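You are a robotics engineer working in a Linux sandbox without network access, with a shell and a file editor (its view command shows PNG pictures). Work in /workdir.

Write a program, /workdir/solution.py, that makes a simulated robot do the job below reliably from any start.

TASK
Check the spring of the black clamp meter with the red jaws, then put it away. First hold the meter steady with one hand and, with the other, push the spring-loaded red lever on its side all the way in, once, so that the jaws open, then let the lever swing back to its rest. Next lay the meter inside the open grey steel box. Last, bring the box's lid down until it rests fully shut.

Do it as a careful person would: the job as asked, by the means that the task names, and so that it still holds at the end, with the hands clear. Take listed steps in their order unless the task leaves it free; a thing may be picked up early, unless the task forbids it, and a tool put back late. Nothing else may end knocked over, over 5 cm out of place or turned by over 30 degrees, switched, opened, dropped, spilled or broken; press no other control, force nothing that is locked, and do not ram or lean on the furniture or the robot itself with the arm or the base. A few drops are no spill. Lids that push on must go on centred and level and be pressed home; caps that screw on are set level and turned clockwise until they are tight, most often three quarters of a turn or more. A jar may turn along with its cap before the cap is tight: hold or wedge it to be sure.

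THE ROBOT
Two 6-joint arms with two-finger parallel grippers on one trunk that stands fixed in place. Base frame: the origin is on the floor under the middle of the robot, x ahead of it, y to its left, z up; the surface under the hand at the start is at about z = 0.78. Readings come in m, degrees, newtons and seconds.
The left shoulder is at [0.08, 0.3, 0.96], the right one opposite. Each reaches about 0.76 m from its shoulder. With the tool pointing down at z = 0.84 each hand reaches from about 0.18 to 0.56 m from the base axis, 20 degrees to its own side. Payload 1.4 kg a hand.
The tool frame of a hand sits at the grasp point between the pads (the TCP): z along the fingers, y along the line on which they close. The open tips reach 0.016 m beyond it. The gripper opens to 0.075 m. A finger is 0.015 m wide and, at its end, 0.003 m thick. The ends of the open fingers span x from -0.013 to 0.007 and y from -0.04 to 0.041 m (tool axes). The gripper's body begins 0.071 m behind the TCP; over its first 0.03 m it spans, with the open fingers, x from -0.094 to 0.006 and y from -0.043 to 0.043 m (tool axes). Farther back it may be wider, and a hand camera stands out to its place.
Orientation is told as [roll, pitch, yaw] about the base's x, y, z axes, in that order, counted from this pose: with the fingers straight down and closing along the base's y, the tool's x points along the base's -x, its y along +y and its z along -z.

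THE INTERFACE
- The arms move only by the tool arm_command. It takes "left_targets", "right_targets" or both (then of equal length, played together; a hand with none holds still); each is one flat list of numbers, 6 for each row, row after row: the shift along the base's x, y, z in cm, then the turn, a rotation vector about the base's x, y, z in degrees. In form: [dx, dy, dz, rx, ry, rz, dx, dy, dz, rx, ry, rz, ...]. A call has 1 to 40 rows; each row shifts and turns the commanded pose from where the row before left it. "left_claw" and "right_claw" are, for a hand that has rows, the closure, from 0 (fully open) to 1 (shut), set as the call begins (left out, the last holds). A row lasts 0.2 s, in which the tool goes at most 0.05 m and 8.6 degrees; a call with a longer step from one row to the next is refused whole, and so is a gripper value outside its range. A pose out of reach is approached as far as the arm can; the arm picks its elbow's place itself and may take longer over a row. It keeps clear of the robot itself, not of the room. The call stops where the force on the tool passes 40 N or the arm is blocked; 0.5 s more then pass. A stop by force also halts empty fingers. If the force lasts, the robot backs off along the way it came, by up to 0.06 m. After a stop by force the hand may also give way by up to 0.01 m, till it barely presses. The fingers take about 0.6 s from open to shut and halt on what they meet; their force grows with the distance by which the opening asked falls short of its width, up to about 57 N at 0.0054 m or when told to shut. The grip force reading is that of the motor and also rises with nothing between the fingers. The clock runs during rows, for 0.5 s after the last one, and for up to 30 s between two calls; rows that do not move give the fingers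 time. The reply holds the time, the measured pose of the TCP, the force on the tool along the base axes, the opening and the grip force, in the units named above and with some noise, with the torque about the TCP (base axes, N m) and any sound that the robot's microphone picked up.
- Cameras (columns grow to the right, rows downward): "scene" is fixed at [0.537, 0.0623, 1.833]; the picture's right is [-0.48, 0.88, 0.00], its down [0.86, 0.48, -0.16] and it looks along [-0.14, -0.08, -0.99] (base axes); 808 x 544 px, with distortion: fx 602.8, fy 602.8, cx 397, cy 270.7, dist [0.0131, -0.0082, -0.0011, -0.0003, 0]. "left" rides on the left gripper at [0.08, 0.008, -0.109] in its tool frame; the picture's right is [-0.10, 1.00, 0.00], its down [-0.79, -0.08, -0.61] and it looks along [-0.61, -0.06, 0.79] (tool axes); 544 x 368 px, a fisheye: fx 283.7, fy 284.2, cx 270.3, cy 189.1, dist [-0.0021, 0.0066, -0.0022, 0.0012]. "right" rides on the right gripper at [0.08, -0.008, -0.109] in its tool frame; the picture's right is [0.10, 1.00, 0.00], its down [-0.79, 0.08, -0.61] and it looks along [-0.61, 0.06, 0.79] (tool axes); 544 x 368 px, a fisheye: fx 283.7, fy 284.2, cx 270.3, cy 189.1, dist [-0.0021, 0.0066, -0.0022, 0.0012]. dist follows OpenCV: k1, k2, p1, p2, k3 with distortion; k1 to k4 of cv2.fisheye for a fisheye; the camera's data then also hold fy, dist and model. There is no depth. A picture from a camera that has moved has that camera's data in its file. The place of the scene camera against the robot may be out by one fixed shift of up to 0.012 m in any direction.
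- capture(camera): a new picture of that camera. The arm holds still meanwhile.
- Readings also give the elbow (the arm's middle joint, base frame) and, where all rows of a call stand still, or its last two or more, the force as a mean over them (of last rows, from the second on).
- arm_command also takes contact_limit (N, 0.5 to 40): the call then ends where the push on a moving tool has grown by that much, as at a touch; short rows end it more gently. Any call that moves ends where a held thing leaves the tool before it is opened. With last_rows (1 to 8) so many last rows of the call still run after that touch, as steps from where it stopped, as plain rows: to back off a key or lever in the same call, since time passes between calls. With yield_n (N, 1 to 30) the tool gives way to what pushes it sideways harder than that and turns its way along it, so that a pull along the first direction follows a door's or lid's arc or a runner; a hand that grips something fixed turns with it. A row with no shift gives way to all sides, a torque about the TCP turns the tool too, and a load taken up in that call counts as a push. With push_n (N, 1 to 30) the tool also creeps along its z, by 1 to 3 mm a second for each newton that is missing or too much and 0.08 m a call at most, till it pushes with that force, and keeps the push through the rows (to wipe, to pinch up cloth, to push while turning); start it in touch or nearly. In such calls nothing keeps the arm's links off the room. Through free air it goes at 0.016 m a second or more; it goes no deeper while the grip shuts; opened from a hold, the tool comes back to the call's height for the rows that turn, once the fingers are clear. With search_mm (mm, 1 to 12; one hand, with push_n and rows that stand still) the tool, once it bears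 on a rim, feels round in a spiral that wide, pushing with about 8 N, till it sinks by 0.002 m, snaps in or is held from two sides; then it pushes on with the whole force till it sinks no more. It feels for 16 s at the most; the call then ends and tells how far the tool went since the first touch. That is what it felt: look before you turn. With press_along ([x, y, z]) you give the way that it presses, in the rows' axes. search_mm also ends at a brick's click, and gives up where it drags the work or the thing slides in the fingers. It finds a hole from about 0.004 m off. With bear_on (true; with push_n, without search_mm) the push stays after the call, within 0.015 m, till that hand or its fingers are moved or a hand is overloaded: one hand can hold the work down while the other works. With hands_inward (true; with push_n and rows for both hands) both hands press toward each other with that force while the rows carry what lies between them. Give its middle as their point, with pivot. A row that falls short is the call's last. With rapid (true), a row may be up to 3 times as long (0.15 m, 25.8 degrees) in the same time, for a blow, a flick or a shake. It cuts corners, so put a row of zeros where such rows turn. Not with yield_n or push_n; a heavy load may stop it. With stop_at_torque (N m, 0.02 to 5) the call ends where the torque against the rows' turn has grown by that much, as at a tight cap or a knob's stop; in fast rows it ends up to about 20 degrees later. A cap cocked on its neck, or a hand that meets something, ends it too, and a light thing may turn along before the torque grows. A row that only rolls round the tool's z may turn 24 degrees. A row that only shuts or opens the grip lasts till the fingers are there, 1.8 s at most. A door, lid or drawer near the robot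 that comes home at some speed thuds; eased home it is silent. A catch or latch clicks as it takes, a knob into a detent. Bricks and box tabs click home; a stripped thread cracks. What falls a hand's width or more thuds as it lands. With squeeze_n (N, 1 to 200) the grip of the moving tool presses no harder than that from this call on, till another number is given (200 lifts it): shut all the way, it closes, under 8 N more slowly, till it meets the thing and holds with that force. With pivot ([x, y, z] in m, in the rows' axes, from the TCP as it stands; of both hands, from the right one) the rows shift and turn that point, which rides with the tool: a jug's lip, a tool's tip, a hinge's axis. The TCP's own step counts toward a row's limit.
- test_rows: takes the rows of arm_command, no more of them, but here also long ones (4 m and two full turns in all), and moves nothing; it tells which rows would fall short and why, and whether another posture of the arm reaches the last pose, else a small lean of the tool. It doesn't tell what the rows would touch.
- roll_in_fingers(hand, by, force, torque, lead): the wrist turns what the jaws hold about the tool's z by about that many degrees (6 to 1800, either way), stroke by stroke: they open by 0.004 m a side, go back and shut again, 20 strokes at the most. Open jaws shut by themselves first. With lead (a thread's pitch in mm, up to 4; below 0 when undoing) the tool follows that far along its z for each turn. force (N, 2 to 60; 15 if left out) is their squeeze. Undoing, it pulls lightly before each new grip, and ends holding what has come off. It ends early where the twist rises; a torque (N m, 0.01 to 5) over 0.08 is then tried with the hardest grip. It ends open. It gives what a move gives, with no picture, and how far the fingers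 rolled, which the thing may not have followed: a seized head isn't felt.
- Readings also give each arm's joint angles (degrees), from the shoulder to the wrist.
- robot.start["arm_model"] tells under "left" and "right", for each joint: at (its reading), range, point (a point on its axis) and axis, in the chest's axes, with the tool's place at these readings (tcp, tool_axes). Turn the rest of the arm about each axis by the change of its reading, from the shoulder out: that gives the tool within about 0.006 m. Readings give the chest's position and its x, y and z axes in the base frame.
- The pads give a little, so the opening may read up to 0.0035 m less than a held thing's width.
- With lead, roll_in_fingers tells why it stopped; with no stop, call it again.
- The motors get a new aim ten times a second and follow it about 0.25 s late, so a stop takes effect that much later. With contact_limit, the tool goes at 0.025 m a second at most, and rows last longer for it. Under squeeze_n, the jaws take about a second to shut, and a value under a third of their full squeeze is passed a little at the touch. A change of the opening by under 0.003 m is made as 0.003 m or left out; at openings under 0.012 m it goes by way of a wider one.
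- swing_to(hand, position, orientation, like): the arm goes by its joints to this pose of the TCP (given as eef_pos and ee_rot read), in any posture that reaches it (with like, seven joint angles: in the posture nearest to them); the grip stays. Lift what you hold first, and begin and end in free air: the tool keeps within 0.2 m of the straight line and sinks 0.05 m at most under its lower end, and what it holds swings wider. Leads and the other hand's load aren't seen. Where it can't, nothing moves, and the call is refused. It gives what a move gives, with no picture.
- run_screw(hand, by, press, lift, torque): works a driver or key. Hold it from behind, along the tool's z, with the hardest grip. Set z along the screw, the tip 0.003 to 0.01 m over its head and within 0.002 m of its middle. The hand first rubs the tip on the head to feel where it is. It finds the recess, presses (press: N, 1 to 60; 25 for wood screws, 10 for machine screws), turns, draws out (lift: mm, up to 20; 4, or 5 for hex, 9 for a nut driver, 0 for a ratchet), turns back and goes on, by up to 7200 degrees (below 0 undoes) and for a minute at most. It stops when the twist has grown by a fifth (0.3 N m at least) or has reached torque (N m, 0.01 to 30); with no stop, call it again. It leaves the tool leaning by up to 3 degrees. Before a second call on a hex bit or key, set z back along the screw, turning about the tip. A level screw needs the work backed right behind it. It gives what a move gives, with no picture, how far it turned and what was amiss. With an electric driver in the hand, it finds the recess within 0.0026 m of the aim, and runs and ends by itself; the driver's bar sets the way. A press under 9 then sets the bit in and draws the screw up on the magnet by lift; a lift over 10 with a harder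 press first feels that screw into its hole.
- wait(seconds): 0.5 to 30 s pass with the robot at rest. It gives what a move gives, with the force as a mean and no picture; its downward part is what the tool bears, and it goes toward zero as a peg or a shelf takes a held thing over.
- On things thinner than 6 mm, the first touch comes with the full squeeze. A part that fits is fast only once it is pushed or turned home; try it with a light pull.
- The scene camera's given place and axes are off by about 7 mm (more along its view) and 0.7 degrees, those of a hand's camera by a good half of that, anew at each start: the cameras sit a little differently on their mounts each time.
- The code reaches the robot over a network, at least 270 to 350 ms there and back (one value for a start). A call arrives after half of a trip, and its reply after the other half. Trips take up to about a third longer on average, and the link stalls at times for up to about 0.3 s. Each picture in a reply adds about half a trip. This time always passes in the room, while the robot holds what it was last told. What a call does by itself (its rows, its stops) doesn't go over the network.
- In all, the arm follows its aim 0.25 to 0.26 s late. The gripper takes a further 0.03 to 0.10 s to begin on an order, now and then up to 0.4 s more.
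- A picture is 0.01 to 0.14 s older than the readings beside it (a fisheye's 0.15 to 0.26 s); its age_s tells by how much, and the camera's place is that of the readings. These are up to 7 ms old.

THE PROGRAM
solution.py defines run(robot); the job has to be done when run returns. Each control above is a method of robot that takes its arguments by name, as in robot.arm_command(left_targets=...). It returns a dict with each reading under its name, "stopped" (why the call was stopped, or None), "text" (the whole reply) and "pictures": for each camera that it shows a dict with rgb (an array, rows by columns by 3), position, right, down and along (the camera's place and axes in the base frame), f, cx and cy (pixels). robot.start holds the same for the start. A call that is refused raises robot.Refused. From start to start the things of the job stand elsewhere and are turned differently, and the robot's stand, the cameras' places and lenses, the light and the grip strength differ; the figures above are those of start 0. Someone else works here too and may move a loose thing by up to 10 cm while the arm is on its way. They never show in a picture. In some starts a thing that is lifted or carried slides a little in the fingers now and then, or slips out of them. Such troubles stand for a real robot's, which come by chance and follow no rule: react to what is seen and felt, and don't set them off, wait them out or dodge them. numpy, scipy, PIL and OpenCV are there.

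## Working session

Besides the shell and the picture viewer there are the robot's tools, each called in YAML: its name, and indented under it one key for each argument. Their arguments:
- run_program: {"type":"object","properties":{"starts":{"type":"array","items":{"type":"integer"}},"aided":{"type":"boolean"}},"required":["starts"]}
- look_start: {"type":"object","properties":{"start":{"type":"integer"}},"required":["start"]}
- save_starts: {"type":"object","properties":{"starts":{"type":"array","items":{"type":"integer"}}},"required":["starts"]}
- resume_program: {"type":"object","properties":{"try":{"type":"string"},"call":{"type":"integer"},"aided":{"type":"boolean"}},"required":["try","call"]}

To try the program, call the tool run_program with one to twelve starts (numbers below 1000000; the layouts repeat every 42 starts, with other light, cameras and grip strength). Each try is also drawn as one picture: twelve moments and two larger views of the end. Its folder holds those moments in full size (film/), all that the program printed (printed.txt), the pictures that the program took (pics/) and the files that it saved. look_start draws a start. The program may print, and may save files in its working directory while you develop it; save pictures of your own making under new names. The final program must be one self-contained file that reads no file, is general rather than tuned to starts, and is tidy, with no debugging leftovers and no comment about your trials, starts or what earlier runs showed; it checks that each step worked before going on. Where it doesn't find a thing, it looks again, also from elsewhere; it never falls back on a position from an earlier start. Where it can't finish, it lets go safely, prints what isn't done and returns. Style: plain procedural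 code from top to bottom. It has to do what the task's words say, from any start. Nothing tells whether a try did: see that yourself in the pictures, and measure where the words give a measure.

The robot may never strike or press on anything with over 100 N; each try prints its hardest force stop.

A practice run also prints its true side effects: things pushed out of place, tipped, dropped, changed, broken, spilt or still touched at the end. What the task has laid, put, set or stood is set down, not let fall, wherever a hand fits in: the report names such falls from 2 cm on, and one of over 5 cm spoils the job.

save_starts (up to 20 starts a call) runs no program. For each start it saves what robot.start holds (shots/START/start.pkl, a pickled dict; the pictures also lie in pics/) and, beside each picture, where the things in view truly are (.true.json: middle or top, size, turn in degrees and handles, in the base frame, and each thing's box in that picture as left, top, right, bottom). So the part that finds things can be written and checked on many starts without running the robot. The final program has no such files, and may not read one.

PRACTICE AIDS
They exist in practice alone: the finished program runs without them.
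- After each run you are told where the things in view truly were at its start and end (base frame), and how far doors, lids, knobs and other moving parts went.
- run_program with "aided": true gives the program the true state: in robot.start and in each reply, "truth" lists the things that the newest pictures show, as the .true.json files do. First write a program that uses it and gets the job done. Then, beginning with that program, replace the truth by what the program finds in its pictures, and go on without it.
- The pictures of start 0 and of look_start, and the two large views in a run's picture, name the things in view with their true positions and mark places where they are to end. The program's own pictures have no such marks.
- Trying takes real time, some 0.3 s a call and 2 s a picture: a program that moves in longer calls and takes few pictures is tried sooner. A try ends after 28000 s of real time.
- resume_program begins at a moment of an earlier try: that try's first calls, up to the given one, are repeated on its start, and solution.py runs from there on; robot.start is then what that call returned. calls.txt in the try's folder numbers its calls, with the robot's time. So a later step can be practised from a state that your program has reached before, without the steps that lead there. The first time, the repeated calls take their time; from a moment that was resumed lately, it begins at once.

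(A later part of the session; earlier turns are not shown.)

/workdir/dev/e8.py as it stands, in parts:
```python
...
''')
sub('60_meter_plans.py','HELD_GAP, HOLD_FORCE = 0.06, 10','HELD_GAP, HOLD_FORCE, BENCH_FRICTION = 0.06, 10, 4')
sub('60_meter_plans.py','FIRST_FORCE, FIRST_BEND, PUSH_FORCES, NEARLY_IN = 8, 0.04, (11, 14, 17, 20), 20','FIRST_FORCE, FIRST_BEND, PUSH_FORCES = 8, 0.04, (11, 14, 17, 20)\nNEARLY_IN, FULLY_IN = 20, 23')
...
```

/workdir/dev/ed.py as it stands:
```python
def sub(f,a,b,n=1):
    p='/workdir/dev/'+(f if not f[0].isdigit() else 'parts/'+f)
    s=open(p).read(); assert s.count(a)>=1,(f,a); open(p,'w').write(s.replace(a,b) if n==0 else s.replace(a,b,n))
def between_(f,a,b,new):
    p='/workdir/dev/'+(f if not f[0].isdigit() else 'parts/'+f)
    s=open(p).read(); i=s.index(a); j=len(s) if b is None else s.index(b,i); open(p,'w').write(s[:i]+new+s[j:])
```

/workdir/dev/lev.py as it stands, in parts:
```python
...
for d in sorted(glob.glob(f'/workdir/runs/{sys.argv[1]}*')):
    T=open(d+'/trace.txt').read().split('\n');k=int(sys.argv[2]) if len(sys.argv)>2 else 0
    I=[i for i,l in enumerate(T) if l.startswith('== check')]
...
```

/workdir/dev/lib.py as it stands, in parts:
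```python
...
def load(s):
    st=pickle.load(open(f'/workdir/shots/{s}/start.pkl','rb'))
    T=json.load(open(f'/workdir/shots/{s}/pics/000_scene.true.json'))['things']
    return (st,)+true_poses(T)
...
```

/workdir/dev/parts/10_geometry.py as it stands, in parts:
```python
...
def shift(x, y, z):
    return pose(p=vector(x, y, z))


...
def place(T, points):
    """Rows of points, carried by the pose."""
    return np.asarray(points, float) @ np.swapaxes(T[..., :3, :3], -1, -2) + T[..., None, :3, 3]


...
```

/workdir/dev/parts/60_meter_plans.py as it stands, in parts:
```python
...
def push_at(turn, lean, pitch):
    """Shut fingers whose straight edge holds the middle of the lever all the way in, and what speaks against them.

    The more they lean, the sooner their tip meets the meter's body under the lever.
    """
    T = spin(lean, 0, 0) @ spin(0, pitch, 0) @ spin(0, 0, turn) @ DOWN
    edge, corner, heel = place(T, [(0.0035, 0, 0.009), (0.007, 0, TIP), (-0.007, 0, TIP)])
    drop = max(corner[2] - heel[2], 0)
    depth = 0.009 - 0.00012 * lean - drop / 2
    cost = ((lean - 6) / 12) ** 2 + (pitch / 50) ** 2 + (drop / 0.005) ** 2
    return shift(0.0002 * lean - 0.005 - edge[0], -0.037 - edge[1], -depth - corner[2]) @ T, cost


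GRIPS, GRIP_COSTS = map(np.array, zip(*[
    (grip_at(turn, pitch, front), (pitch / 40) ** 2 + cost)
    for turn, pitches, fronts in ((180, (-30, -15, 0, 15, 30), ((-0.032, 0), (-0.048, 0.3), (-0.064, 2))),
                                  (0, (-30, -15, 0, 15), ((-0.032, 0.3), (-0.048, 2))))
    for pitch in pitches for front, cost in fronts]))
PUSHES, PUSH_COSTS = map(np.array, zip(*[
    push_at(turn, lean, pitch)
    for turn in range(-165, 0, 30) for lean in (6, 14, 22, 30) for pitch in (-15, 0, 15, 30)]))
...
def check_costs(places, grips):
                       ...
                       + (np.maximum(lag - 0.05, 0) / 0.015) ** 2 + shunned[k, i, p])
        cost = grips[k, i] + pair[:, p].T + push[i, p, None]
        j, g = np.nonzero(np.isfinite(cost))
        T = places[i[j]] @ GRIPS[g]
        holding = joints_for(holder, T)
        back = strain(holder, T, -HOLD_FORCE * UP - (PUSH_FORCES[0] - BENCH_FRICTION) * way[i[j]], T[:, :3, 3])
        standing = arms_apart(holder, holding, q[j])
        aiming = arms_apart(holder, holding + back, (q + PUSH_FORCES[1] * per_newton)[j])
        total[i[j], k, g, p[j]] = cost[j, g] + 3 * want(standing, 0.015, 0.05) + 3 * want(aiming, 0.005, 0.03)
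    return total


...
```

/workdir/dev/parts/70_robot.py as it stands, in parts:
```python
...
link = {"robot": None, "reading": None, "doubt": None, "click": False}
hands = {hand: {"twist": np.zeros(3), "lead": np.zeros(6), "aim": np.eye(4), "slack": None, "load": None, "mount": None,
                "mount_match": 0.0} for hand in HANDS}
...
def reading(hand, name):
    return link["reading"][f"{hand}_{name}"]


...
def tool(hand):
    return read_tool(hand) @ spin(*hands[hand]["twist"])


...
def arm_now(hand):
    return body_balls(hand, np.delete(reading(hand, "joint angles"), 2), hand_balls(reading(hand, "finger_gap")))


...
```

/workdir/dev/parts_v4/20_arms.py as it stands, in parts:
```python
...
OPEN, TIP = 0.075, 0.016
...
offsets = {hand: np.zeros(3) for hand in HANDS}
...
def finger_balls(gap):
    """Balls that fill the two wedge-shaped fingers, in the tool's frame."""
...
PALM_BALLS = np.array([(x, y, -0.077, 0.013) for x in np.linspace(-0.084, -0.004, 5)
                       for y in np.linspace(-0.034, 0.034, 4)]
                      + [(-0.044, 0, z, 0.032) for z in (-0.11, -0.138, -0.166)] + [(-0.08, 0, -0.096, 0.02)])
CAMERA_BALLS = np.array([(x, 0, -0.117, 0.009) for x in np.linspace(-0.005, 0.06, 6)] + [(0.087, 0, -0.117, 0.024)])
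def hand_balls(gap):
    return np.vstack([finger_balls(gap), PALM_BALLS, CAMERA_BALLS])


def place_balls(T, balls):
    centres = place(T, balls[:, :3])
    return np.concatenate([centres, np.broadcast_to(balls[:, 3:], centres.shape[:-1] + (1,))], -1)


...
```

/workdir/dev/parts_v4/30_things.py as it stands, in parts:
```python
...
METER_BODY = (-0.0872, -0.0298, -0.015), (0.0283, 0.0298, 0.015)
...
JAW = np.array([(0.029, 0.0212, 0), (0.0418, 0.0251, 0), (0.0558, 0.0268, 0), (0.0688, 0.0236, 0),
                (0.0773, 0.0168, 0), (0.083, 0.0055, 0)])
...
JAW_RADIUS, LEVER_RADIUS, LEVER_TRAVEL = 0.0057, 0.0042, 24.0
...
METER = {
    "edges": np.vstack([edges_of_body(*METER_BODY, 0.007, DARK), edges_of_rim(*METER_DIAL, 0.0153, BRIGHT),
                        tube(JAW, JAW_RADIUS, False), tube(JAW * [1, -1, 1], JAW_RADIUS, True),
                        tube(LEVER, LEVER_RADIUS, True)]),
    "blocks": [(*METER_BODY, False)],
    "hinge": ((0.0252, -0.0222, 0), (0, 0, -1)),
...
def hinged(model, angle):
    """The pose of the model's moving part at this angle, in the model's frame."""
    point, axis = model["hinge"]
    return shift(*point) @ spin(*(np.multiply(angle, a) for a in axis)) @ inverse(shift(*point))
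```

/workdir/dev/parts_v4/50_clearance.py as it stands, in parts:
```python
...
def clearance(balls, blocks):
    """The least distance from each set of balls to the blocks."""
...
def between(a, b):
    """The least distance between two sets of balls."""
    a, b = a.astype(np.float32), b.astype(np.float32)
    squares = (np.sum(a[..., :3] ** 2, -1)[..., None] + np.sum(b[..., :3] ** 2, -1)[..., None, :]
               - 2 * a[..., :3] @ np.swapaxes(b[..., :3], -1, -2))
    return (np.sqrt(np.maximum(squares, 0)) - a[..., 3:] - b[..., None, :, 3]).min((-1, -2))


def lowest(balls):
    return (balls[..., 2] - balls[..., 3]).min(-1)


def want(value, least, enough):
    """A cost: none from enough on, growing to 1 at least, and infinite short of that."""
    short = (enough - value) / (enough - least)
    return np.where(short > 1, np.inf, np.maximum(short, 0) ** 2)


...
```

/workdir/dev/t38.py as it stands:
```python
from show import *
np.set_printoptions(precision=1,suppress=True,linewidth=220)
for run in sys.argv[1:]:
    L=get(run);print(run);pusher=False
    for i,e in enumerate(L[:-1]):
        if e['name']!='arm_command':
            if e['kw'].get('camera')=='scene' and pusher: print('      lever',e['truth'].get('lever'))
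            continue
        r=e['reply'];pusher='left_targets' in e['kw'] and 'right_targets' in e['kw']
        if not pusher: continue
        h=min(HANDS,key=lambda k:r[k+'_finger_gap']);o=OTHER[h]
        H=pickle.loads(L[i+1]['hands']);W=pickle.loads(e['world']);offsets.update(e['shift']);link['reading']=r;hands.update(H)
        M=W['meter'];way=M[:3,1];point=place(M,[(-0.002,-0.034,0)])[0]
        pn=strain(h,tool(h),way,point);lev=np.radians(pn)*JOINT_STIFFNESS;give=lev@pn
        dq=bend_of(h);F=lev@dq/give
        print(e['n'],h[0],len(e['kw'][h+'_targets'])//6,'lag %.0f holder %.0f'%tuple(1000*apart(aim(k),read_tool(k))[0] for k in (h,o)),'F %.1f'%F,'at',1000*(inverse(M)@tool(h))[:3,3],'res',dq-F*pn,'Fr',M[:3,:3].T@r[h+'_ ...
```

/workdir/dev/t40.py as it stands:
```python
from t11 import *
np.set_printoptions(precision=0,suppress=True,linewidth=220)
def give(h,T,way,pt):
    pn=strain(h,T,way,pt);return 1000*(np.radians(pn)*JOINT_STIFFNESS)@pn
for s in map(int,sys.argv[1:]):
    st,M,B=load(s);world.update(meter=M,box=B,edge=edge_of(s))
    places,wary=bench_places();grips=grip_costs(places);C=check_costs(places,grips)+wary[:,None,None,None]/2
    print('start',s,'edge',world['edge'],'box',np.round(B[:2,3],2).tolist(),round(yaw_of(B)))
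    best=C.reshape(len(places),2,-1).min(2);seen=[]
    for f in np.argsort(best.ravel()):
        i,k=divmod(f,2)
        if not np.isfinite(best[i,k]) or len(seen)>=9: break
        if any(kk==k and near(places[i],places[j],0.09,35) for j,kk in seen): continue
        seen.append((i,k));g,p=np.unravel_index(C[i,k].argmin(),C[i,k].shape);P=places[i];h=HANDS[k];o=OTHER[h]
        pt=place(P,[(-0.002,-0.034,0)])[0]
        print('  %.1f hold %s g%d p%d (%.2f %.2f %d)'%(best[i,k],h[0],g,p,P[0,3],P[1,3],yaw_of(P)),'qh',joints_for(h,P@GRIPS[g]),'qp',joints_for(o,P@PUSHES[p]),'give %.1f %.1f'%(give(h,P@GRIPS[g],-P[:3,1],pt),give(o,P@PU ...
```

run_program:
  starts: [28,17,31,38,25,34]
  aided: true

```text
start 28: the program ran to its end; ended at 267 s after 138 calls; force stops 0; side effects: none; picture: runs/037_start28/film.png
truly, at the start (base frame, m): clamp meter middle [0.531, -0.108, 0.795], turned -11.0 degrees; clamp meter jaw lever middle [0.571, -0.142, 0.795], turned to -0.0 degrees (shut 0.0, open 24.0); cash box top [0.615, 0.133, 0.784], turned 109.0 degrees; cash box lid middle [0.492, 0.09, 0.914], turned to 105.0 degrees (shut 0.0, open 105.0); cash box middle [0.615, 0.133, 0.806], turned 109.0 degrees; bit case latch middle [0.742, -0.411, 0.825], turned to -0.0 degrees (shut 0.0, open 100.0); inner red case latch middle [0.791, 0.426, 0.864], turned to 0.0 degrees (shut 0.0, open 110.0)
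truly, at the end (base frame, m): clamp meter middle [0.629, 0.143, 0.799], turned -61.0 degrees; cash box lid middle [0.617, 0.134, 0.856], turned to -0.0 degrees (shut 0.0, open 105.0)
truly, parts that move: clamp meter jaw lever turns from 0 (shut) to 24 (open) degrees: -0 at the start, -0 to 24 on the way, -0 at the end; cash box lid turns from 0 (shut) to 105 (open) degrees: 105 at the start, -0 to 105 on the way, -0 at the end; bit case latch turns from 0 (shut) to 100 (open) degrees: -0 at the start, -0 to -0 on the way, -0 at the end; inner red case latch turns from 0 (shut) to 110 (open) degrees: 0 at the start, 0 to 0 on the way, 0 at the end; bit case lid turns from 0 (shut) to 100 (open) degrees: -0 at the start, -0 to -0 on the way, -0 at the end; carton bottom flap turns from -100 (shut) to 30 (open) degrees: 0.1 at the start, 0.1 to 0.1 on the way, 0.1 at the end; carton end flap turns from -70 (shut) to 40 (open) degrees: -0.1 at the start, -0.1 to -0.1 on the way, -0.1 at the end; red case lid turns from 0 (shut) to 100 (open) degrees: -0 at the start, -0 to -0 on the way, -0 at the end
Setback: the left hand does not see the box
Done: the spring is checked and the meter is shut in the box.

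start 17: the program ran to its end; ended at 327 s after 167 calls; force stops 0; side effects: none; picture: runs/037_start17/film.png
truly, at the start (base frame, m): clamp meter middle [0.541, -0.233, 0.795], turned -170.0 degrees; clamp meter jaw lever middle [0.491, -0.215, 0.795], turned to -0.0 degrees (shut 0.0, open 24.0); cash box top [0.576, 0.144, 0.784], turned 30.0 degrees; cash box lid middle [0.511, 0.257, 0.914], turned to 105.0 degrees (shut 0.0, open 105.0); cash box middle [0.576, 0.144, 0.806], turned 30.0 degrees; bit case latch middle [0.792, -0.461, 0.825], turned to -0.0 degrees (shut 0.0, open 100.0)
truly, at the end (base frame, m): clamp meter middle [0.578, 0.145, 0.799], turned 29.0 degrees; clamp meter jaw lever middle [0.631, 0.144, 0.799], turned to -0.0 degrees (shut 0.0, open 24.0); cash box lid middle [0.577, 0.142, 0.856], turned to -0.0 degrees (shut 0.0, open 105.0)
truly, parts that move: clamp meter jaw lever turns from 0 (shut) to 24 (open) degrees: -0 at the start, -0 to 21.5 on the way, -0 at the end; cash box lid turns from 0 (shut) to 105 (open) degrees: 105 at the start, -0 to 105 on the way, -0 at the end; bit case latch turns from 0 (shut) to 100 (open) degrees: -0 at the start, -0 to -0 on the way, -0 at the end; bit case lid turns from 0 (shut) to 100 (open) degrees: -0 at the start, -0 to -0 on the way, -0 at the end; inner red case latch turns from 0 (shut) to 110 (open) degrees: 0 at the start, 0 to 0 on the way, 0 at the end
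Setback: the meter is not where it was
Note: the robot stopped (stopped in row 2 (left hand): the arm was blocked (arm near the other arm); the commanded pose is now the measured one)
Done: the spring is checked and the meter is shut in the box.

start 31: the program ran to its end; ended at 356 s after 182 calls; force stops 1, the hardest at 40 N; side effects: none; picture: runs/037_start31/film.png
truly, at the start (base frame, m): clamp meter middle [0.516, -0.164, 0.795], turned -51.0 degrees; clamp meter jaw lever middle [0.524, -0.217, 0.795], turned to -0.0 degrees (shut 0.0, open 24.0); cash box top [0.564, 0.174, 0.784], turned -114.0 degrees; cash box lid middle [0.683, 0.12, 0.914], turned to 105.0 degrees (shut 0.0, open 105.0); cash box middle [0.564, 0.174, 0.806], turned -114.0 degrees; bit case latch middle [0.792, -0.361, 0.825], turned to -0.0 degrees (shut 0.0, open 100.0)
truly, at the end (base frame, m): clamp meter middle [0.562, 0.172, 0.799], turned 56.0 degrees; clamp meter jaw lever middle [0.61, 0.195, 0.799], turned to -0.0 degrees (shut 0.0, open 24.0); cash box lid middle [0.562, 0.175, 0.856], turned to -0.0 degrees (shut 0.0, open 105.0)
truly, parts that move: clamp meter jaw lever turns from 0 (shut) to 24 (open) degrees: -0 at the start, -0 to 24 on the way, -0 at the end; cash box lid turns from 0 (shut) to 105 (open) degrees: 105 at the start, -0 to 105 on the way, -0 at the end; bit case latch turns from 0 (shut) to 100 (open) degrees: -0 at the start, -0 to -0 on the way, -0 at the end; carton end flap turns from -70 (shut) to 40 (open) degrees: -0.1 at the start, -0.1 to -0.1 on the way, -0.1 at the end; bit case lid turns from 0 (shut) to 100 (open) degrees: -0 at the start, -0 to -0 on the way, -0 at the end; carton bottom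 flap turns from -100 (shut) to 30 (open) degrees: 0.1 at the start, 0.1 to 0.1 on the way, 0.1 at the end; carton top flap turns from -60 (shut) to 65 (open) degrees: 0 at the start, 0 to 0 on the way, 0 at the end
Note: the robot stopped (stopped in row 5 (right hand): the force on the tool passed its limit at 40 N (the readings are from after the stop); the commanded pose is now the measured one)
Setback: the lever did not go in
Done: the spring is checked and the meter is shut in the box.

start 38: the program ran to its end; ended at 380 s after 186 calls; force stops 0; side effects: none; picture: runs/037_start38/film.png
truly, at the start (base frame, m): clamp meter middle [0.468, -0.286, 0.795], turned -84.0 degrees; clamp meter jaw lever middle [0.446, -0.334, 0.795], turned to -0.0 degrees (shut 0.0, open 24.0); cash box top [0.53, -0.002, 0.784], turned -179.0 degrees; cash box lid middle [0.532, -0.132, 0.914], turned to 105.0 degrees (shut 0.0, open 105.0); cash box middle [0.53, -0.002, 0.806], turned -179.0 degrees; bit case latch middle [0.692, -0.461, 0.825], turned to -0.0 degrees (shut 0.0, open 100.0); inner red case latch middle [0.741, 0.376, 0.864], turned to 0.0 degrees (shut 0.0, open 110.0); bit case lid middle [0.814, -0.447, 0.835], turned to -0.0 degrees (shut 0.0, open 100.0); wooden bit case middle [0.81, -0.448, 0.804], turned -83.0 degrees
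truly, at the end (base frame, m): clamp meter middle [0.533, -0.001, 0.799], turned 1.0 degrees; clamp meter jaw lever middle [0.579, -0.027, 0.799], turned to -0.0 degrees (shut 0.0, open 24.0); cash box top [0.53, -0.002, 0.784], turned -179.0 degrees; cash box lid middle [0.53, 0.0, 0.856], turned to -0.0 degrees (shut 0.0, open 105.0)
truly, parts that move: clamp meter jaw lever turns from 0 (shut) to 24 (open) degrees: -0 at the start, -0 to 24 on the way, -0 at the end; cash box lid turns from 0 (shut) to 105 (open) degrees: 105 at the start, -0 to 105 on the way, -0 at the end; bit case latch turns from 0 (shut) to 100 (open) degrees: -0 at the start, -0 to -0 on the way, -0 at the end; inner red case latch turns from 0 (shut) to 110 (open) degrees: 0 at the start, 0 to 0 on the way, 0 at the end; bit case lid turns from 0 (shut) to 100 (open) degrees: -0 at the start, -0 to -0 on the way, -0 at the end; carton end flap turns from -70 (shut) to 40 (open) degrees: -0.1 at the start, -0.1 to -0.1 on the way, -0.1 at the end; carton bottom flap turns from -100 (shut) to 30 (open) degrees: 0.1 at the start, 0.1 to 0.1 on the way, 0.1 at the end
Setback: the robot stopped (stopped in row 7 (left hand): the held thing left the tool; the commanded pose is now the measured one)
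Done: the spring is checked and the meter is shut in the box.

start 25: the program ran to its end; ended at 274 s after 140 calls; force stops 0; side effects: none; picture: runs/037_start25/film.png
truly, at the start (base frame, m): clamp meter middle [0.516, -0.189, 0.795], turned 18.0 degrees; clamp meter jaw lever middle [0.568, -0.2, 0.795], turned to -0.0 degrees (shut 0.0, open 24.0); cash box top [0.56, 0.208, 0.784], turned 148.0 degrees; cash box lid middle [0.49, 0.098, 0.914], turned to 105.0 degrees (shut 0.0, open 105.0); cash box middle [0.56, 0.208, 0.806], turned 148.0 degrees; bit case latch middle [0.742, -0.411, 0.825], turned to -0.0 degrees (shut 0.0, open 100.0)
truly, at the end (base frame, m): cash box lid middle [0.561, 0.21, 0.856], turned to -0.0 degrees (shut 0.0, open 105.0)
truly, parts that move: clamp meter jaw lever turns from 0 (shut) to 24 (open) degrees: -0 at the start, -0 to 24 on the way, -0 at the end; cash box lid turns from 0 (shut) to 105 (open) degrees: 105 at the start, -0 to 105 on the way, -0 at the end; bit case latch turns from 0 (shut) to 100 (open) degrees: -0 at the start, -0 to -0 on the way, -0 at the end; bit case lid turns from 0 (shut) to 100 (open) degrees: -0 at the start, -0 to -0 on the way, -0 at the end; inner red case latch turns from 0 (shut) to 110 (open) degrees: 0 at the start, 0 to 0 on the way, 0 at the end
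Done: the spring is checked and the meter is shut in the box.

start 34: the program ran to its end; ended at 235 s after 118 calls; force stops 0; side effects: none; picture: runs/037_start34/film.png
truly, at the start (base frame, m): clamp meter middle [0.322, -0.232, 0.795], turned 18.0 degrees; clamp meter jaw lever middle [0.374, -0.243, 0.795], turned to -0.0 degrees (shut 0.0, open 24.0); cash box top [0.51, 0.09, 0.784], turned -30.0 degrees; cash box lid middle [0.574, 0.203, 0.914], turned to 105.0 degrees (shut 0.0, open 105.0); bit case latch middle [0.592, -0.411, 0.825], turned to -0.0 degrees (shut 0.0, open 100.0); cash box middle [0.51, 0.09, 0.806], turned -30.0 degrees; bit case lid middle [0.714, -0.397, 0.835], turned to -0.0 degrees (shut 0.0, open 100.0); wooden bit case middle [0.71, -0.398, 0.804], turned -83.0 degrees; inner red case latch middle [0.641, 0.426, 0.864], turned to 0.0 degrees (shut 0.0, open 110.0); grinding point middle [0.763, -0.28, 0.813], turned -84.0 degrees; grinding point middle [0.765, -0.298, 0.813], turned -83.0 degrees; grinding point middle [0.768, -0.316, 0.813], turned -83.0 degrees; grinding point middle [0.77, -0.334, 0.813], turned -83.0 degrees; grinding point middle [0.774, -0.371, 0.813], turned -83.0 degrees; grinding point middle [0.776, -0.389, 0.813], turned -83.0 degrees; grinding point middle [0.778, -0.407, 0.813], turned -83.0 degrees
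truly, at the end (base frame, m): clamp meter middle [0.509, 0.095, 0.799], turned -30.0 degrees; cash box lid middle [0.509, 0.088, 0.856], turned to -0.0 degrees (shut 0.0, open 105.0); bit case latch middle [0.592, -0.411, 0.825], turned to -0.0 degrees (shut 0.0, open 100.0); inner red case latch middle [0.641, 0.426, 0.864], turned to 0.0 degrees (shut 0.0, open 110.0)
truly, parts that move: clamp meter jaw lever turns from 0 (shut) to 24 (open) degrees: -0 at the start, -0 to 24 on the way, -0 at the end; cash box lid turns from 0 (shut) to 105 (open) degrees: 105 at the start, -0 to 105 on the way, -0 at the end; bit case latch turns from 0 (shut) to 100 (open) degrees: -0 at the start, -0 to -0 on the way, -0 at the end; bit case lid turns from 0 (shut) to 100 (open) degrees: -0 at the start, -0 to -0 on the way, -0 at the end; inner red case latch turns from 0 (shut) to 110 (open) degrees: 0 at the start, 0 to 0 on the way, 0 at the end; outer red case latch turns from 0 (shut) to 110 (open) degrees: 0 at the start, 0 to 0 on the way, 0 at the end; carton end flap turns from -70 (shut) to 40 (open) degrees: -0.1 at the start, -0.1 to -0.1 on the way, -0.1 at the end; carton bottom flap turns from -100 (shut) to 30 (open) degrees: 0.1 at the start, 0.1 to 0.1 on the way, 0.1 at the end
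Done: the spring is checked and the meter is shut in the box.
```

```bash
cd /workdir/runs; grep -H "angle\|==\|!!\|blocked\|reach\|heard" 037*/trace.txt | sed 's/\/trace.txt//; s/^037_start//' | cut -c1-190; cd ../dev; python t46.py 037; python t38.py 037_start31 037_start17 | cut -c1-170 | grep -v "lag [0-9] \|lag [12][0-9] "
```

```text
17:== carry right g0 roll0 to (508 -225 795 y90) from (539 -221 795 y-170)
17:  !! spot the meter is not where it was
17:  !! next_move the meter is not where it was
17:== carry right g0 roll0 to (528 -225 795 y105) from (598 -216 795 y-168)
17:== carry right g17 roll0 to (528 -100 795 y-60) from (530 -225 795 y106)
17:== check left g15 p95 from (520 -89 795 y-62)
17:  angle nan true 20.0 pusher at [  7.3 -32.7   7.2]
17:  angle nan true 20.7 pusher at [  7.5 -29.7   7.6]
17:103 t194 r 5  [ 509.1 -120.2  797.1] F [-24.6 -11.2  12. ] gap 0.0 left hand out of reach, approached as far as the arm can: row 2 (row 2: the arm would meet the other arm; short by 0.005
17:  angle nan true 21.5 pusher at [  7.5 -27.5   7.4]
17:107 t197 r 6 stopped in row 2 (left hand): the arm was blocked (arm near the other arm); the commanded pose is now the measured one [ 503.1 -122.7  797.2] F [ 0.5 -1.6  1.7] gap 0.0 stops
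17:  angle -1.1 true -0.0 pusher at [ 16.6 -68.4   7.4]
17:== carry left g15 roll0 to (568 153 799 y29) BOX from (532 -81 795 y-59)
17:== lid ('right', 7, 12)
17:  lidangle 4.8 true 4.4 offset [-20.4  14.6  10. ]
17:164 t317 r 15  [474.1  34.  897.3] F [ 2.7  1.4 -3.7] gap 75.0 heard: click stops so far: 1
25:== carry right g17 roll0 to (496 -50 795 y15) from (511 -176 795 y18)
25:== check left g13 p33 from (497 -52 795 y15)
25:65 t119 r 1  [ 503.4 -100.3  803.9] F [ 6.6 -5.   2.1] gap 0.0 heard: thud
25:  angle 22.5 true 24.0 pusher at [ -6.3 -27.1   7.5]
25:  angle 21.3 true 24.0 pusher at [ -4.8 -21.5   7.3]
25:  angle -0.0 true -0.0 pusher at [  3.9 -69.5  10.4]
25:== carry left g15 roll-6 to (552 217 799 y-32) BOX from (500 -46 795 y17)
25:== lid ('left', 10, 12)
25:  lidangle 7.2 true 6.9 offset [ -3.2  13.2 -11.1]
25:134 t256 l 15  [445.1 314.4 916.9] F [ 3.7  1.1 -2.1] gap 75.1 heard: click
28:== carry right g19 roll0 to (504 -150 795 y-45) from (531 -114 795 y-11)
28:== check left g15 p59 from (505 -147 795 y-45)
28:60 t106 r 5  [ 477.6 -167.8  799.9] F [-8.  -8.8 -2.5] gap 0.0 heard: thud
28:  angle 22.2 true 24.0 pusher at [  2.3 -37.5   6.2]
28:  angle 22.2 true 24.0 pusher at [  1.9 -35.7   6.2]
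28:  angle -0.1 true -0.0 pusher at [ 16.7 -71.    7.8]
28:== carry left g16 roll0 to (631 134 799 y-61) BOX from (508 -146 795 y-44)
28:== lid ('left', 10, 12)
28:  !! spot the left hand does not see the box
28:  !! next_move the left hand does not see the box
28:== lid ('left', 12, 12)
28:  lidangle 8.9 true 8.3 offset [ 7.2 -8.1 -6.6]
28:135 t257 l 15  [564.6 283.  897.5] F [ 1.  -0.9 -2.4] gap 74.9 heard: click
31:== carry right g6 roll0 to (540 -125 795 y-60) from (522 -177 795 y-51)
31:== check left g15 p95 from (539 -123 795 y-60)
31:  !! next_move the lever did not go in
31:== check left g16 p71 from (542 -117 795 y-57)
31:109 t202 r 7  [ 507.2 -125.3  799.8] F [-10.3  -7.   -0.8] gap 0.0 heard: thud stops so far: 1, the hardest at 40 N
31:  angle 23.0 true 24.0 pusher at [  4.5 -36.    5.8]
31:  angle 23.1 true 24.0 pusher at [  4.9 -33.7   6.2]
31:  angle -0.2 true -0.0 pusher at [ 14.  -72.    5.8]
31:== carry left g15 roll6 to (570 166 799 y56) BOX from (550 -115 795 y-57)
31:== lid ('right', 10, 12)
31:  lidangle 7.4 true 6.9 offset [-0.3 -1.6  6.1]
31:179 t343 r 15  [481.2  41.1 894.4] F [ 2.5  2.9 -4.9] gap 75.0 heard: click stops so far: 1, the hardest at 40 N
34:== carry right g19 roll0 to (380 -100 795 y15) from (325 -243 795 y18)
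34:== check left g12 p34 from (379 -98 795 y15)
34:59 t110 r 4  [ 378.6 -124.4  802.6] F [ 7.6 -9.9 -1. ] gap 0.0 heard: thud
34:  angle 23.3 true 24.0 pusher at [ -4.6 -34.7   8. ]
34:  angle 0.2 true -0.0 pusher at [  6.1 -69.2   7.2]
34:== carry left g17 roll0 to (513 78 799 y-30) BOX from (378 -93 795 y15)
34:== lid ('left', 1, 12)
34:  lidangle 8.8 true 9.2 offset [ 6.  -8.3 -9. ]
34:115 t224 l 15  [391.1  43.6 918.2] F [-1.6  4.3  0.6] gap 74.9 heard: click
38:== carry right g3 roll0 to (468 -300 795 y75) from (464 -272 795 y-84)
38:== carry right g15 roll0 to (428 225 795 y60) from (472 -292 795 y75)
38:== carry left g19 roll0 to (408 225 795 y-105) from (433 218 795 y60)
38:== check left g12 p39 from (405 232 795 y-106)
38:105 t215 r 5  [375.3 240.7 814. ] F [-10.7  -1.9  -2.2] gap 0.0 heard: thud
38:  angle 22.5 true 23.9 pusher at [  0.6 -29.4   7.1]
38:  angle 22.4 true 24.0 pusher at [  1.5 -25.3   6.7]
38:  angle -0.4 true -0.0 pusher at [  9.9 -72.1  10.4]
38:== carry left g17 roll0 to (524 12 799 y2) BOX from (408 229 795 y-105)
38:  !! next_move the robot stopped (stopped in row 7 (left hand): the held thing left the tool; the commanded pose is now the measured one)
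38:== carry left g15 roll0 to (524 12 799 y2) BOX from (426 230 795 y-95)
38:== lid ('right', 10, 12)
38:  lidangle 9.9 true 10.8 offset [  9.8  11.8 -11.1]
38:183 t368 r 15  [360.8  25.6 915.8] F [ 1.8  3.9 -3.1] gap 74.9 heard: click
  TRIGGER 103 2 wrist-cam -2 fore-cam 37 palm-fing 39 wrist-palm 41 wrist-fing 45 fing-fing 47 ['(row 2: the arm would meet the other arm; short by 0.005 m and 1.0 degrees)']
  TRIGGER 107 2 wrist-cam -3 fore-cam 35 wrist-palm 39 wrist-fing 41 palm-fing 48 palm-cam 51 ['blocked (arm near the other arm);']
037_start17 wrist-cam -1 fing-fing 2 palm-fing 14 fore-cam 37 wrist-palm 41 wrist-fing 43
037_start25 cam-palm -9 cam-fing 2 cam-cam 27 cam-wrist 41 fing-fing 55 palm-fing 58
037_start28 fing-fing 5 palm-fing 14 wrist-palm 29 wrist-cam 29 wrist-fing 33 palm-palm 44
  TRIGGER 65 5 fing-fing -12 wrist-cam -8 palm-fing 0 palm-cam 18 fore-cam 21 palm-palm 22 []
037_start31 fing-fing -9 wrist-cam 1 palm-fing 3 palm-cam 23 palm-palm 25 fing-palm 25
037_start34 cam-palm -10 cam-fing -3 cam-cam 37 fing-fing 42 palm-fing 52 cam-wrist 65
037_start38 cam-palm -8 cam-fing 0 fing-fing 29 cam-wrist 32 palm-fing 49 cam-cam 57
037_start31
63 r 1 lag 34 holder 71 F 2.5 at [ 20.2 -48.1   6.6] res [ 3.6  2.6  0.9 -2.2 -0.2  0.8] Fr [  7.9 -12.3   8.6]  
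64 r 1 lag 40 holder 71 F 3.7 at [ 19.6 -47.6   6.6] res [ 4.3  2.7  0.9 -1.9 -0.8  0.8] Fr [12.1 -9.3  6.9]  
106 r 1 lag 34 holder 75 F 7.2 at [  9.2 -49.8   4.8] res [ 0.8 -0.5 -0.3  1.   0.4 -0.6] Fr [ 1.9 -7.  -0.7]  
107 r 1 lag 37 holder 77 F 7.5 at [  6.6 -46.2   4.8] res [ 0.4 -0.4 -0.9  1.8 -0.  -0.8] Fr [ 3.4 -3.1 -2.2]  
108 r 2 lag 40 holder 76 F 8.2 at [  5.3 -44.    4.9] res [ 0.2  0.2 -1.6  2.8 -1.  -0.7] Fr [ -5.  -13.4  -1.8]  
109 r 7 lag 58 holder 87 F 12.6 at [  4.5 -36.    5.8] res [ 0.2  0.8 -1.7  2.6 -1.7 -0.7] Fr [  0.3 -12.4  -0.8]  thud
      lever 24.0
113 r 4 lag 71 holder 99 F 16.3 at [  4.9 -33.7   6.2] res [ 0.4  1.8 -2.2  2.7 -2.1 -0.6] Fr [ -0.9 -17.5   0.7]  
      lever 24.0
037_start17
94 r 1 lag 31 holder 83 F 8.1 at [  9.8 -39.6   6.7] res [ 1.   2.3 -1.   0.1 -3.   0.2] Fr [ -1.2 -16.6   5.2]  
95 r 5 lag 47 holder 95 F 12.4 at [  7.3 -32.7   7.2] res [ 1.   2.8 -0.9 -0.6 -3.  -0.2] Fr [ -1.  -18.6   6.8]  
      lever 20.0
99 r 4 lag 61 holder 109 F 16.5 at [  7.5 -29.7   7.6] res [ 1.3  3.6 -0.7 -1.8 -2.9 -0.9] Fr [ -0.3 -23.6   7.2]  
      lever 20.7
103 r 5 lag 63 holder 114 F 17.2 at [  7.5 -27.5   7.4] res [ 1.3  3.7 -0.5 -2.4 -2.9 -1.3] Fr [ -1.7 -27.   12. ]  
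      lever 21.5
```

```bash
cd /workdir/dev; awk '/== check left g15 p95/{f=1} f{print; n++} n>62{exit}' ../runs/037_start31/trace.txt | cut -c1-150 | tail -42; cat > t49.py <<'EOF'
from show import *
np.set_printoptions(precision=0,suppress=True,linewidth=220)
names=['upper','fore','wrist','palm','cam','fing']
def groups(h):
    A=tool(h);arm=arm_now(h)[-14:]
    return [arm[:5],arm[5:11],arm[11:],place_balls(A,PALM_BALLS),place_balls(A,CAMERA_BALLS),place_balls(A,finger_balls(reading(h,'finger_gap')))]
L=pickle.load(open(glob.glob('/workdir/runs/'+sys.argv[1]+'*')[0]+'/log.pkl','rb'))
def top(G): return ' '.join('%s-%s %d'%(names[i//6],names[i%6],G.ravel()[i]) for i in np.argsort(G.ravel())[:5])
for e in L:
    if int(sys.argv[2])<=e['n']<=int(sys.argv[3]):
        hands.update(pickle.loads(e['hands']));offsets.update(e['shift']);link['reading']=e['reply']
        a,b=groups('left'),groups('right')
        print(e['n'],top(1000*np.array([[between(x,y) for y in b] for x in a])))
EOF
python t49.py 037_start31 50 65;  python t49.py 037_start17 86 104
```

```text
  load [-49.6   0.2   4. ] tilt 0.2
41 t88 l 3  [506.5 -72.8 796.3] F [-4.2  2.9 10.9] gap 59.9 
42 t93 r 19  [ 459.9 -176.   849.3] F [-2.3 -0.9  0.7] gap 74.9 
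43 cap right lever -0.0 lid 105.0 M (532 -112 795 y-60) 0 B (564 174 780 y-114) 0
  adopt right offset [  6.7 -16.6   8.6] twist [-0.4  0.   1.6] mount 0.86
  fit 43 meter 0.80/88 a-0.0 mv51 n1
44 t95 r 1  [ 461.  -175.5  849.3] F [-0.1 -0.5  1. ] gap 0.0 
45 t97 r 7  [ 478.1 -154.7  810.5] F [-3.4  0.2  2. ] gap 0.0 
46 t98 r 1  [ 481.7 -155.7  809.1] F [-3.9  1.1  0.6] gap 0.0 
47 cap right lever -0.0 lid 105.0 M (532 -112 795 y-60) 0 B (564 174 780 y-114) 0
  adopt right offset [  4.6 -13.2   7.9] twist [-0.6 -0.5  1.4] mount 0.86
  fit 47 meter 0.84/119 a0.0 mv42 n1
48 t101 r 3  [ 484.8 -157.6  796.5] F [-4.6  0.9  1.8] gap 0.0 
49 t102 r 1  [ 484.5 -158.1  797.6] F [-4.3  1.1  4. ] gap 0.0 
50 t103 r 2  [ 484.2 -157.6  797.4] F [-1.  -1.   4.4] gap 0.0 
51 cap right lever -0.0 lid 105.0 M (532 -112 795 y-60) 0 B (564 174 780 y-114) 0
  adopt right offset [  4.2 -12.    6.9] twist [-1.  -0.6  1. ] mount 0.86
  fit 51 meter 0.83/124 a-0.0 mv47 n1
52 t105 r 1  [ 484.6 -158.2  797.1] F [-5.7  2.   5.6] gap 0.0 
53 t106 r 1  [ 484.8 -158.4  797.2] F [-4.6  1.3  6.5] gap 0.0 
54 t107 r 1  [ 484.6 -158.5  797.1] F [4.2 1.4 6.1] gap 0.0 
55 cap right lever -0.0 lid 105.0 M (532 -112 795 y-60) 0 B (564 174 780 y-114) 0
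  adopt right offset [  4.1 -10.8   6.7] twist [-1.1 -0.6  1.2] mount 0.86
  fit 55 meter 0.83/125 a0.0 mv48 n1
56 t109 r 2  [ 485.1 -158.5  796.9] F [-7.7  1.8  8.8] gap 0.0 
57 t110 r 2  [ 485.2 -158.6  796.9] F [-0.2 -0.2  9.7] gap 0.0 
58 t111 r 2  [ 485.9 -158.6  796.7] F [-4.1  0.9 10.1] gap 0.0 
59 t113 r 2  [ 496.8 -161.6  793.9] F [-5.9 -0.4  7. ] gap 0.0 
60 t114 r 3  [ 499.9 -158.5  794.4] F [-6.8 -2.5  8.6] gap 0.0 
61 t115 r 1  [ 502.8 -155.7  794.4] F [-5.  -4.4  9.1] gap 0.0 
62 t116 r 1  [ 503.7 -154.4  794.6] F [ -2.  -10.3  10.6] gap 0.0 
63 t117 r 1  [ 503.3 -153.3  794.9] F [ -6.7 -13.    8.6] gap 0.0 
64 t118 r 1  [ 503.4 -152.5  794.9] F [ -2.  -15.1   6.9] gap 0.0 
65 t120 r 7 stopped in row 5 (right hand): the force on the tool passed its limit at 40 N (the readings are from after the stop); the commanded pose i
66 t122 r 5  [ 490.5 -157.7  798.1] F [ 4.5  0.6 -0.4] gap 0.0 stops so far: 1, the hardest at 40 N
67 t124 r 3  [ 487.6 -158.7  797.7] F [4.3 1.3 0.7] gap 0.0 stops so far: 1, the hardest at 40 N
68 t126 r 7  [ 447.7 -179.   834.8] F [ 3.3 -0.3 -1.5] gap 0.0 stops so far: 1, the hardest at 40 N
69 t127 r 4  [ 461.3 -176.9  845.4] F [-0.1 -0.1 -1.2] gap 0.0 stops so far: 1, the hardest at 40 N
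70 t130 r 9  [ 417.7 -216.3  926.4] F [-0.2  1.6 -2.2] gap 0.0 stops so far: 1, the hardest at 40 N
71 t135 r 18  [ 237.2 -554.9  945.6] F [-0.6  3.5 -1.6] gap 0.0 stops so far: 1, the hardest at 40 N
72 t136 r 1  [ 236.5 -555.9  946. ] F [0.4 1.2 0.4] gap 75.0 stops so far: 1, the hardest at 40 N
73 t138 l 1  [510.1 -69.2 798.9] F [-5.   4.1 -0.2] gap 74.9 stops so far: 1, the hardest at 40 N
50 fing-fing 42 fing-palm 50 fing-cam 52 palm-cam 57 palm-palm 67
86 fing-cam 37 fing-fing 37 palm-cam 41 fing-palm 47 palm-palm 64
87 fing-cam 34 fing-fing 37 palm-cam 38 fing-palm 46 palm-palm 64
88 fing-cam 35 fing-fing 36 palm-cam 38 fing-palm 46 palm-palm 63
89 fing-cam 34 fing-fing 35 palm-cam 37 fing-palm 45 palm-palm 62
90 fing-cam 32 fing-fing 34 palm-cam 35 fing-palm 44 palm-palm 62
91 fing-fing 30 fing-cam 31 palm-cam 34 fing-palm 39 palm-palm 56
92 fing-cam 31 fing-fing 32 palm-cam 34 fing-palm 41 palm-palm 59
93 fing-cam 29 fing-fing 30 palm-cam 31 fing-palm 41 palm-palm 58
94 fing-cam 28 fing-fing 30 palm-cam 30 fing-palm 40 palm-palm 57
95 palm-cam 22 fing-cam 23 fing-fing 27 fing-palm 37 palm-palm 55Traceback (most recent call last):
  File "/workdir/dev/t49.py", line 12, in <module>
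    a,b=groups('left'),groups('right')
        ~~~~~~^^^^^^^^
  File "/workdir/dev/t49.py", line 5, in groups
    A=tool(h);arm=arm_now(h)[-14:]
  File "/workdir/dev/parts/70_robot.py", line 28, in tool
    return read_tool(hand) @ spin(*hands[hand]["twist"])
           ~~~~~~~~~^^^^^^
  File "/workdir/dev/parts/70_robot.py", line 23, in read_tool
    turn = Rotation.from_euler("xyz", reading(hand, "ee_rot"), degrees=True).as_matrix()
                                      ~~~~~~~^^^^^^^^^^^^^^^^
  File "/workdir/dev/parts/70_robot.py", line 19, in reading
    return link["reading"][f"{hand}_{name}"]
           ~~~~~~~~~~~~~~~^^^^^^^^^^^^^^^^^^
KeyError: 'left_ee_rot'
Traceback (most recent call last):
  File "/workdir/dev/t49.py", line 12, in <module>
    a,b=groups('left'),groups('right')
        ~~~~~~^^^^^^^^
  File "/workdir/dev/t49.py", line 5, in groups
    A=tool(h);arm=arm_now(h)[-14:]
  File "/workdir/dev/parts/70_robot.py", line 28, in tool
    return read_tool(hand) @ spin(*hands[hand]["twist"])
           ~~~~~~~~~^^^^^^
  File "/workdir/dev/parts/70_robot.py", line 23, in read_tool
    turn = Rotation.from_euler("xyz", reading(hand, "ee_rot"), degrees=True).as_matrix()
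                                      ~~~~~~~^^^^^^^^^^^^^^^^
  File "/workdir/dev/parts/70_robot.py", line 19, in reading
    return link["reading"][f"{hand}_{name}"]
           ~~~~~~~~~~~~~~~^^^^^^^^^^^^^^^^^^
KeyError: 'left_ee_rot'
```

```bash
cd /workdir/dev; cat > t50.py <<'EOF'
from lib import *
np.set_printoptions(precision=0,suppress=True,linewidth=220)
hb=hand_balls(0);B=place_balls(PUSHES,hb)
d=np.linalg.norm(hb[:,:3]-[0,0,TIP],axis=1)
h=B[...,2]-B[...,3]+0.015
far=d>0.03
print('lowest');print(1000*h.min(1).reshape(6,16))
print('lowest far');print(1000*h[:,far].min(1).reshape(6,16))
np.set_printoptions(precision=1)
print('cost');print(PUSH_COSTS.reshape(6,16))
np.set_printoptions(precision=0)
B=place_balls(GRIPS,hand_balls(OPEN));hb=hand_balls(OPEN);h=B[...,2]-B[...,3]+0.015;far=hb[:,2]<-0.012
print(1000*h[:,far].min(1))
# against the meter itself, at the lever's stop
B=place_balls(PUSHES,hand_balls(0));far=hand_balls(0)[:,2]<-0.012
print('body gap far');print(1000*clearance(B[:,far],[(np.eye(4),*METER_BODY)]).reshape(6,16))
print('body gap all');print(1000*clearance(B,[(np.eye(4),*METER_BODY)]).reshape(6,16))
jaw=place_balls(hinged(METER,24),np.array([(x,-y,0,JAW_RADIUS) for x,y,_ in JAW]))
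print('jaw gap');print(1000*between(B,jaw).reshape(6,16))
EOF
python t50.py
```

```text
lowest
[[ 5.  6.  7.  7.  6.  7.  7.  8.  6.  7.  8.  8.  7.  8.  9.  9.]
 [ 5.  6.  6.  6.  6.  6.  7.  7.  6.  7.  7.  8.  6.  7.  8.  8.]
 [ 5.  6.  6.  6.  6.  6.  6.  6.  6.  6.  6.  6.  6.  7.  6.  6.]
 [ 6.  6.  5.  5.  6.  6.  6.  5.  6.  6.  6.  5.  6.  7.  6. -4.]
 [ 6.  6.  5.  4.  7.  6.  6.  4.  7.  7.  6.  3.  8.  7.  6. -5.]
 [ 7.  6.  5.  4.  7.  7.  6.  4.  8.  7.  6.  4.  9.  8.  7. -1.]]
lowest far
[[19. 26. 32. 32. 18. 25. 31. 31. 17. 23. 29. 29. 16. 21. 26. 27.]
 [19. 25. 28. 29. 18. 22. 25. 27. 15. 20. 22. 24. 11. 16. 19. 20.]
 [21. 24. 24. 22. 18. 21. 21. 19. 16. 18. 18. 16. 10. 14. 14. 11.]
 [24. 24. 21. 16. 21. 21. 18. 14. 18. 18. 16.  8. 14. 14. 10. -4.]
 [28. 25. 19. 12. 25. 22. 18.  9. 22. 20. 15.  3. 19. 16. 11. -5.]
 [32. 26. 19. 11. 31. 25. 18.  9. 29. 23. 17.  4. 26. 21. 16. -1.]]
cost
[[0.7 0.  0.1 0.4 1.3 0.5 0.5 0.8 2.7 1.9 1.9 2.1 5.  4.1 4.1 4.4]
 [0.6 0.  0.1 0.4 1.5 0.7 0.5 0.8 3.3 2.3 1.9 2.1 6.1 5.  4.4 4.4]
 [0.3 0.1 0.1 0.4 1.2 0.9 0.8 0.9 3.3 2.8 2.6 2.6 6.4 5.8 5.5 5.4]
 [0.1 0.1 0.3 0.8 0.8 0.9 1.2 1.8 2.6 2.8 3.3 4.  5.5 5.8 6.4 7.1]
 [0.1 0.  0.6 1.8 0.5 0.7 1.5 2.9 1.9 2.3 3.3 4.9 4.4 5.  6.1 7.8]
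 [0.1 0.  0.7 2.4 0.5 0.5 1.3 3.  1.9 1.9 2.7 4.5 4.1 4.1 5.  6.7]]
[32. 32. 32. 34. 34. 34. 34. 34. 34. 26. 26. 26. 16. 16. 16. 32. 32. 34. 34. 34. 34. 26. 26.]
body gap far
[[ 4.  7.  7.  6.  7.  9. 10.  8.  9. 12. 12. 11. 12. 15. 15. 13.]
 [ 6.  8.  8.  7.  9. 11. 11. 10. 12. 14. 14. 12. 14. 16. 17. 15.]
 [ 8. 10. 10.  8. 11. 13. 13. 11. 14. 16. 16. 13. 16. 18. 18. 16.]
 [10. 10.  8.  5. 13. 13. 11.  8. 16. 16. 14. 10. 18. 18. 16. 13.]
 [ 8.  8.  6.  2. 11. 11.  9.  5. 14. 14. 12.  8. 17. 16. 14. 10.]
 [ 7.  7.  4. -0. 10.  9.  7.  2. 12. 12.  9.  5. 15. 15. 12.  7.]]
body gap all
[[ 1.  1.  1.  1.  3.  2.  2.  2.  2.  2.  2.  2.  2.  1.  1.  1.]
 [ 2.  2.  2.  2.  2.  2.  2.  2.  1.  1.  1.  2.  1.  1.  1.  1.]
 [ 3.  3.  3.  3.  2.  2.  2.  2.  1.  1.  2.  2.  1.  1.  1.  1.]
 [ 3.  3.  3.  3.  2.  2.  2.  2.  2.  1.  1.  2.  1.  1.  1.  1.]
 [ 2.  2.  2.  2.  2.  2.  2.  2.  1.  1.  1.  2.  1.  1.  1.  1.]
 [ 1.  1.  1. -0.  2.  2.  3.  2.  2.  2.  2.  2.  1.  1.  2.  2.]]
jaw gap
[[25. 26. 25. 22. 24. 25. 25. 23. 22. 23. 23. 22. 20. 21. 22. 21.]
 [25. 26. 25. 22. 23. 25. 24. 22. 21. 23. 23. 21. 20. 21. 22. 20.]
 [25. 25. 23. 19. 23. 24. 23. 19. 21. 23. 22. 20. 20. 21. 21. 19.]
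 [26. 25. 22. 17. 24. 24. 22. 18. 22. 23. 22. 18. 20. 22. 21. 19.]
 [24. 23. 19. 11. 23. 22. 19. 11. 21. 21. 19. 11. 19. 20. 18. 11.]
 [17. 14.  7. -5. 17. 14.  7. -3. 16. 14.  7. -3. 15. 13.  7. -4.]]
```

```bash
cd /workdir/dev; cat > e10.py <<'EOF'
from ed import *
between_('60_meter_plans.py','''    cost = ((lean - 6) / 12)''','GRIPS, GRIP_COSTS','''    T = shift(0.0002 * lean - 0.005 - edge[0], -0.037 - edge[1], -depth - corner[2]) @ T
    balls = place_balls(T, finger_balls(0))
    backs, jaw = balls[finger_balls(0)[:, 2] < -0.012], place(hinged(METER, LEVER_TRAVEL), JAW * [1, -1, 1])
    room = (want(lowest(backs) - METER_BODY[0][2], 0.006, 0.014)
            + want(clearance(backs, [(np.eye(4), *METER_BODY)]), 0.003, 0.007)
            + want(between(balls, np.c_[jaw, [JAW_RADIUS] * len(jaw)]), 0.005, 0.012))
    return T, ((lean - 6) / 12) ** 2 + (pitch / 50) ** 2 + (drop / 0.005) ** 2 + room


''')
sub('60_meter_plans.py','want(aiming, 0.005, 0.03)','want(aiming, -0.005, 0.025)')
EOF
python e10.py; python t50.py | sed -n 15,21p; python t40.py 17 31 28 | cut -c1-170
```

```text
cost
[[1.3 0.  0.1 0.5 1.3 0.5 0.5 0.8 2.7 1.9 1.9 2.1 5.  4.1 4.1 4.4]
 [0.7 0.  0.1 0.4 1.5 0.7 0.5 0.8 3.3 2.3 1.9 2.1 6.3 5.  4.4 4.4]
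 [0.3 0.1 0.1 0.4 1.2 0.9 0.8 0.9 3.3 2.8 2.6 2.6 6.6 5.8 5.5 5.6]
 [0.1 0.1 0.3 1.1 0.8 0.9 1.2 1.8 2.6 2.8 3.3 4.6 5.5 5.8 6.6 inf]
 [0.1 0.  0.7 inf 0.5 0.7 1.5 3.4 1.9 2.3 3.3 inf 4.4 5.  6.3 inf]
 [0.1 0.  1.8 inf 0.5 0.5 1.8 inf 1.9 1.9 3.3 inf 4.1 4.1 5.6 inf]]
start 17 edge 0.447 box [0.58, 0.14] 30
  8.4 hold l g16 p59 (0.55 -0.12 -45) qh [40. 62. 53. 35. 88. -4.] qp [  1.  58.  71.  58.  54. 113.] give 7.8 3.4
  8.8 hold r g4 p31 (0.49 -0.20 180) qh [12. 53. 67. 45. 93. 11.] qp [44. 56. 77.  5. 92. 96.] give 4.8 5.0
  12.0 hold l g14 p44 (0.55 -0.07 15) qh [  55.   66.   53.   49.  118. -112.] qp [  7.  56.  76.  36.  59. 104.] give 6.7 4.6
  14.4 hold r g2 p31 (0.49 -0.10 -165) qh [25. 51. 74. 25. 95.  8.] qp [ 39.  42. 106.  -8.  99. 104.] give 4.9 4.8
start 31 edge 0.447 box [0.56, 0.17] -114
  7.9 hold r g5 p27 (0.49 -0.15 165) qh [15. 60. 55. 52. 97. 29.] qp [37. 56. 74. 14. 84. 75.] give 5.4 5.5
  8.3 hold l g16 p59 (0.55 -0.12 -45) qh [40. 62. 53. 35. 88. -4.] qp [  1.  58.  71.  58.  54. 113.] give 7.8 3.4
  9.7 hold r g4 p31 (0.49 -0.25 165) qh [ 4. 51. 72. 43. 95. 19.] qp [44. 72. 46. 22. 82. 85.] give 4.9 5.7
  10.3 hold l g16 p31 (0.51 -0.07 -90) qh [ 31.  61.  53.  49.  65. -56.] qp [  29.   30.  130.  -19.   77. -109.] give 6.9 4.8
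  12.0 hold l g14 p44 (0.55 -0.07 15) qh [  55.   66.   53.   49.  118. -112.] qp [  7.  56.  76.  36.  59. 104.] give 6.7 4.6
start 28 edge 0.397 box [0.62, 0.13] 109
  2.7 hold l g13 p33 (0.50 -0.10 15) qh [  60.   67.   52.   53.  119. -107.] qp [ 12.  50.  74.  55.  84. 102.] give 6.1 4.6
  4.9 hold r g7 p27 (0.44 -0.22 165) qh [ 6. 54. 67. 59. 90. 21.] qp [47. 59. 68. 17. 90. 83.] give 4.7 5.6
  5.3 hold l g16 p55 (0.50 -0.17 -45) qh [48. 62. 54. 34. 91.  2.] qp [ -3.  51.  83.  61.  61. 109.] give 7.8 3.6
  6.0 hold l g13 p11 (0.44 0.23 -90) qh [-16.  44.  97.  48.  61.  72.] qp [ 61.  64.  54.  25.  92. -51.] give 5.5 5.9
  8.0 hold r g6 p27 (0.44 -0.12 180) qh [21. 59. 57. 64. 90. 21.] qp [ 43.  41. 102.   1.  96.  92.] give 4.7 5.0
  9.5 hold r g3 p94 (0.46 -0.20 -135) qh [ 17.  42.  87.  37.  83. -27.] qp [ 63.  66.  54.  35. 113. -88.] give 4.9 4.0
  12.8 hold l g16 p94 (0.44 -0.17 -90) qh [ 44.  61.  54.  43.  69. -42.] qp [  8.  17. 149. -17.  79. 112.] give 7.2 5.8
```

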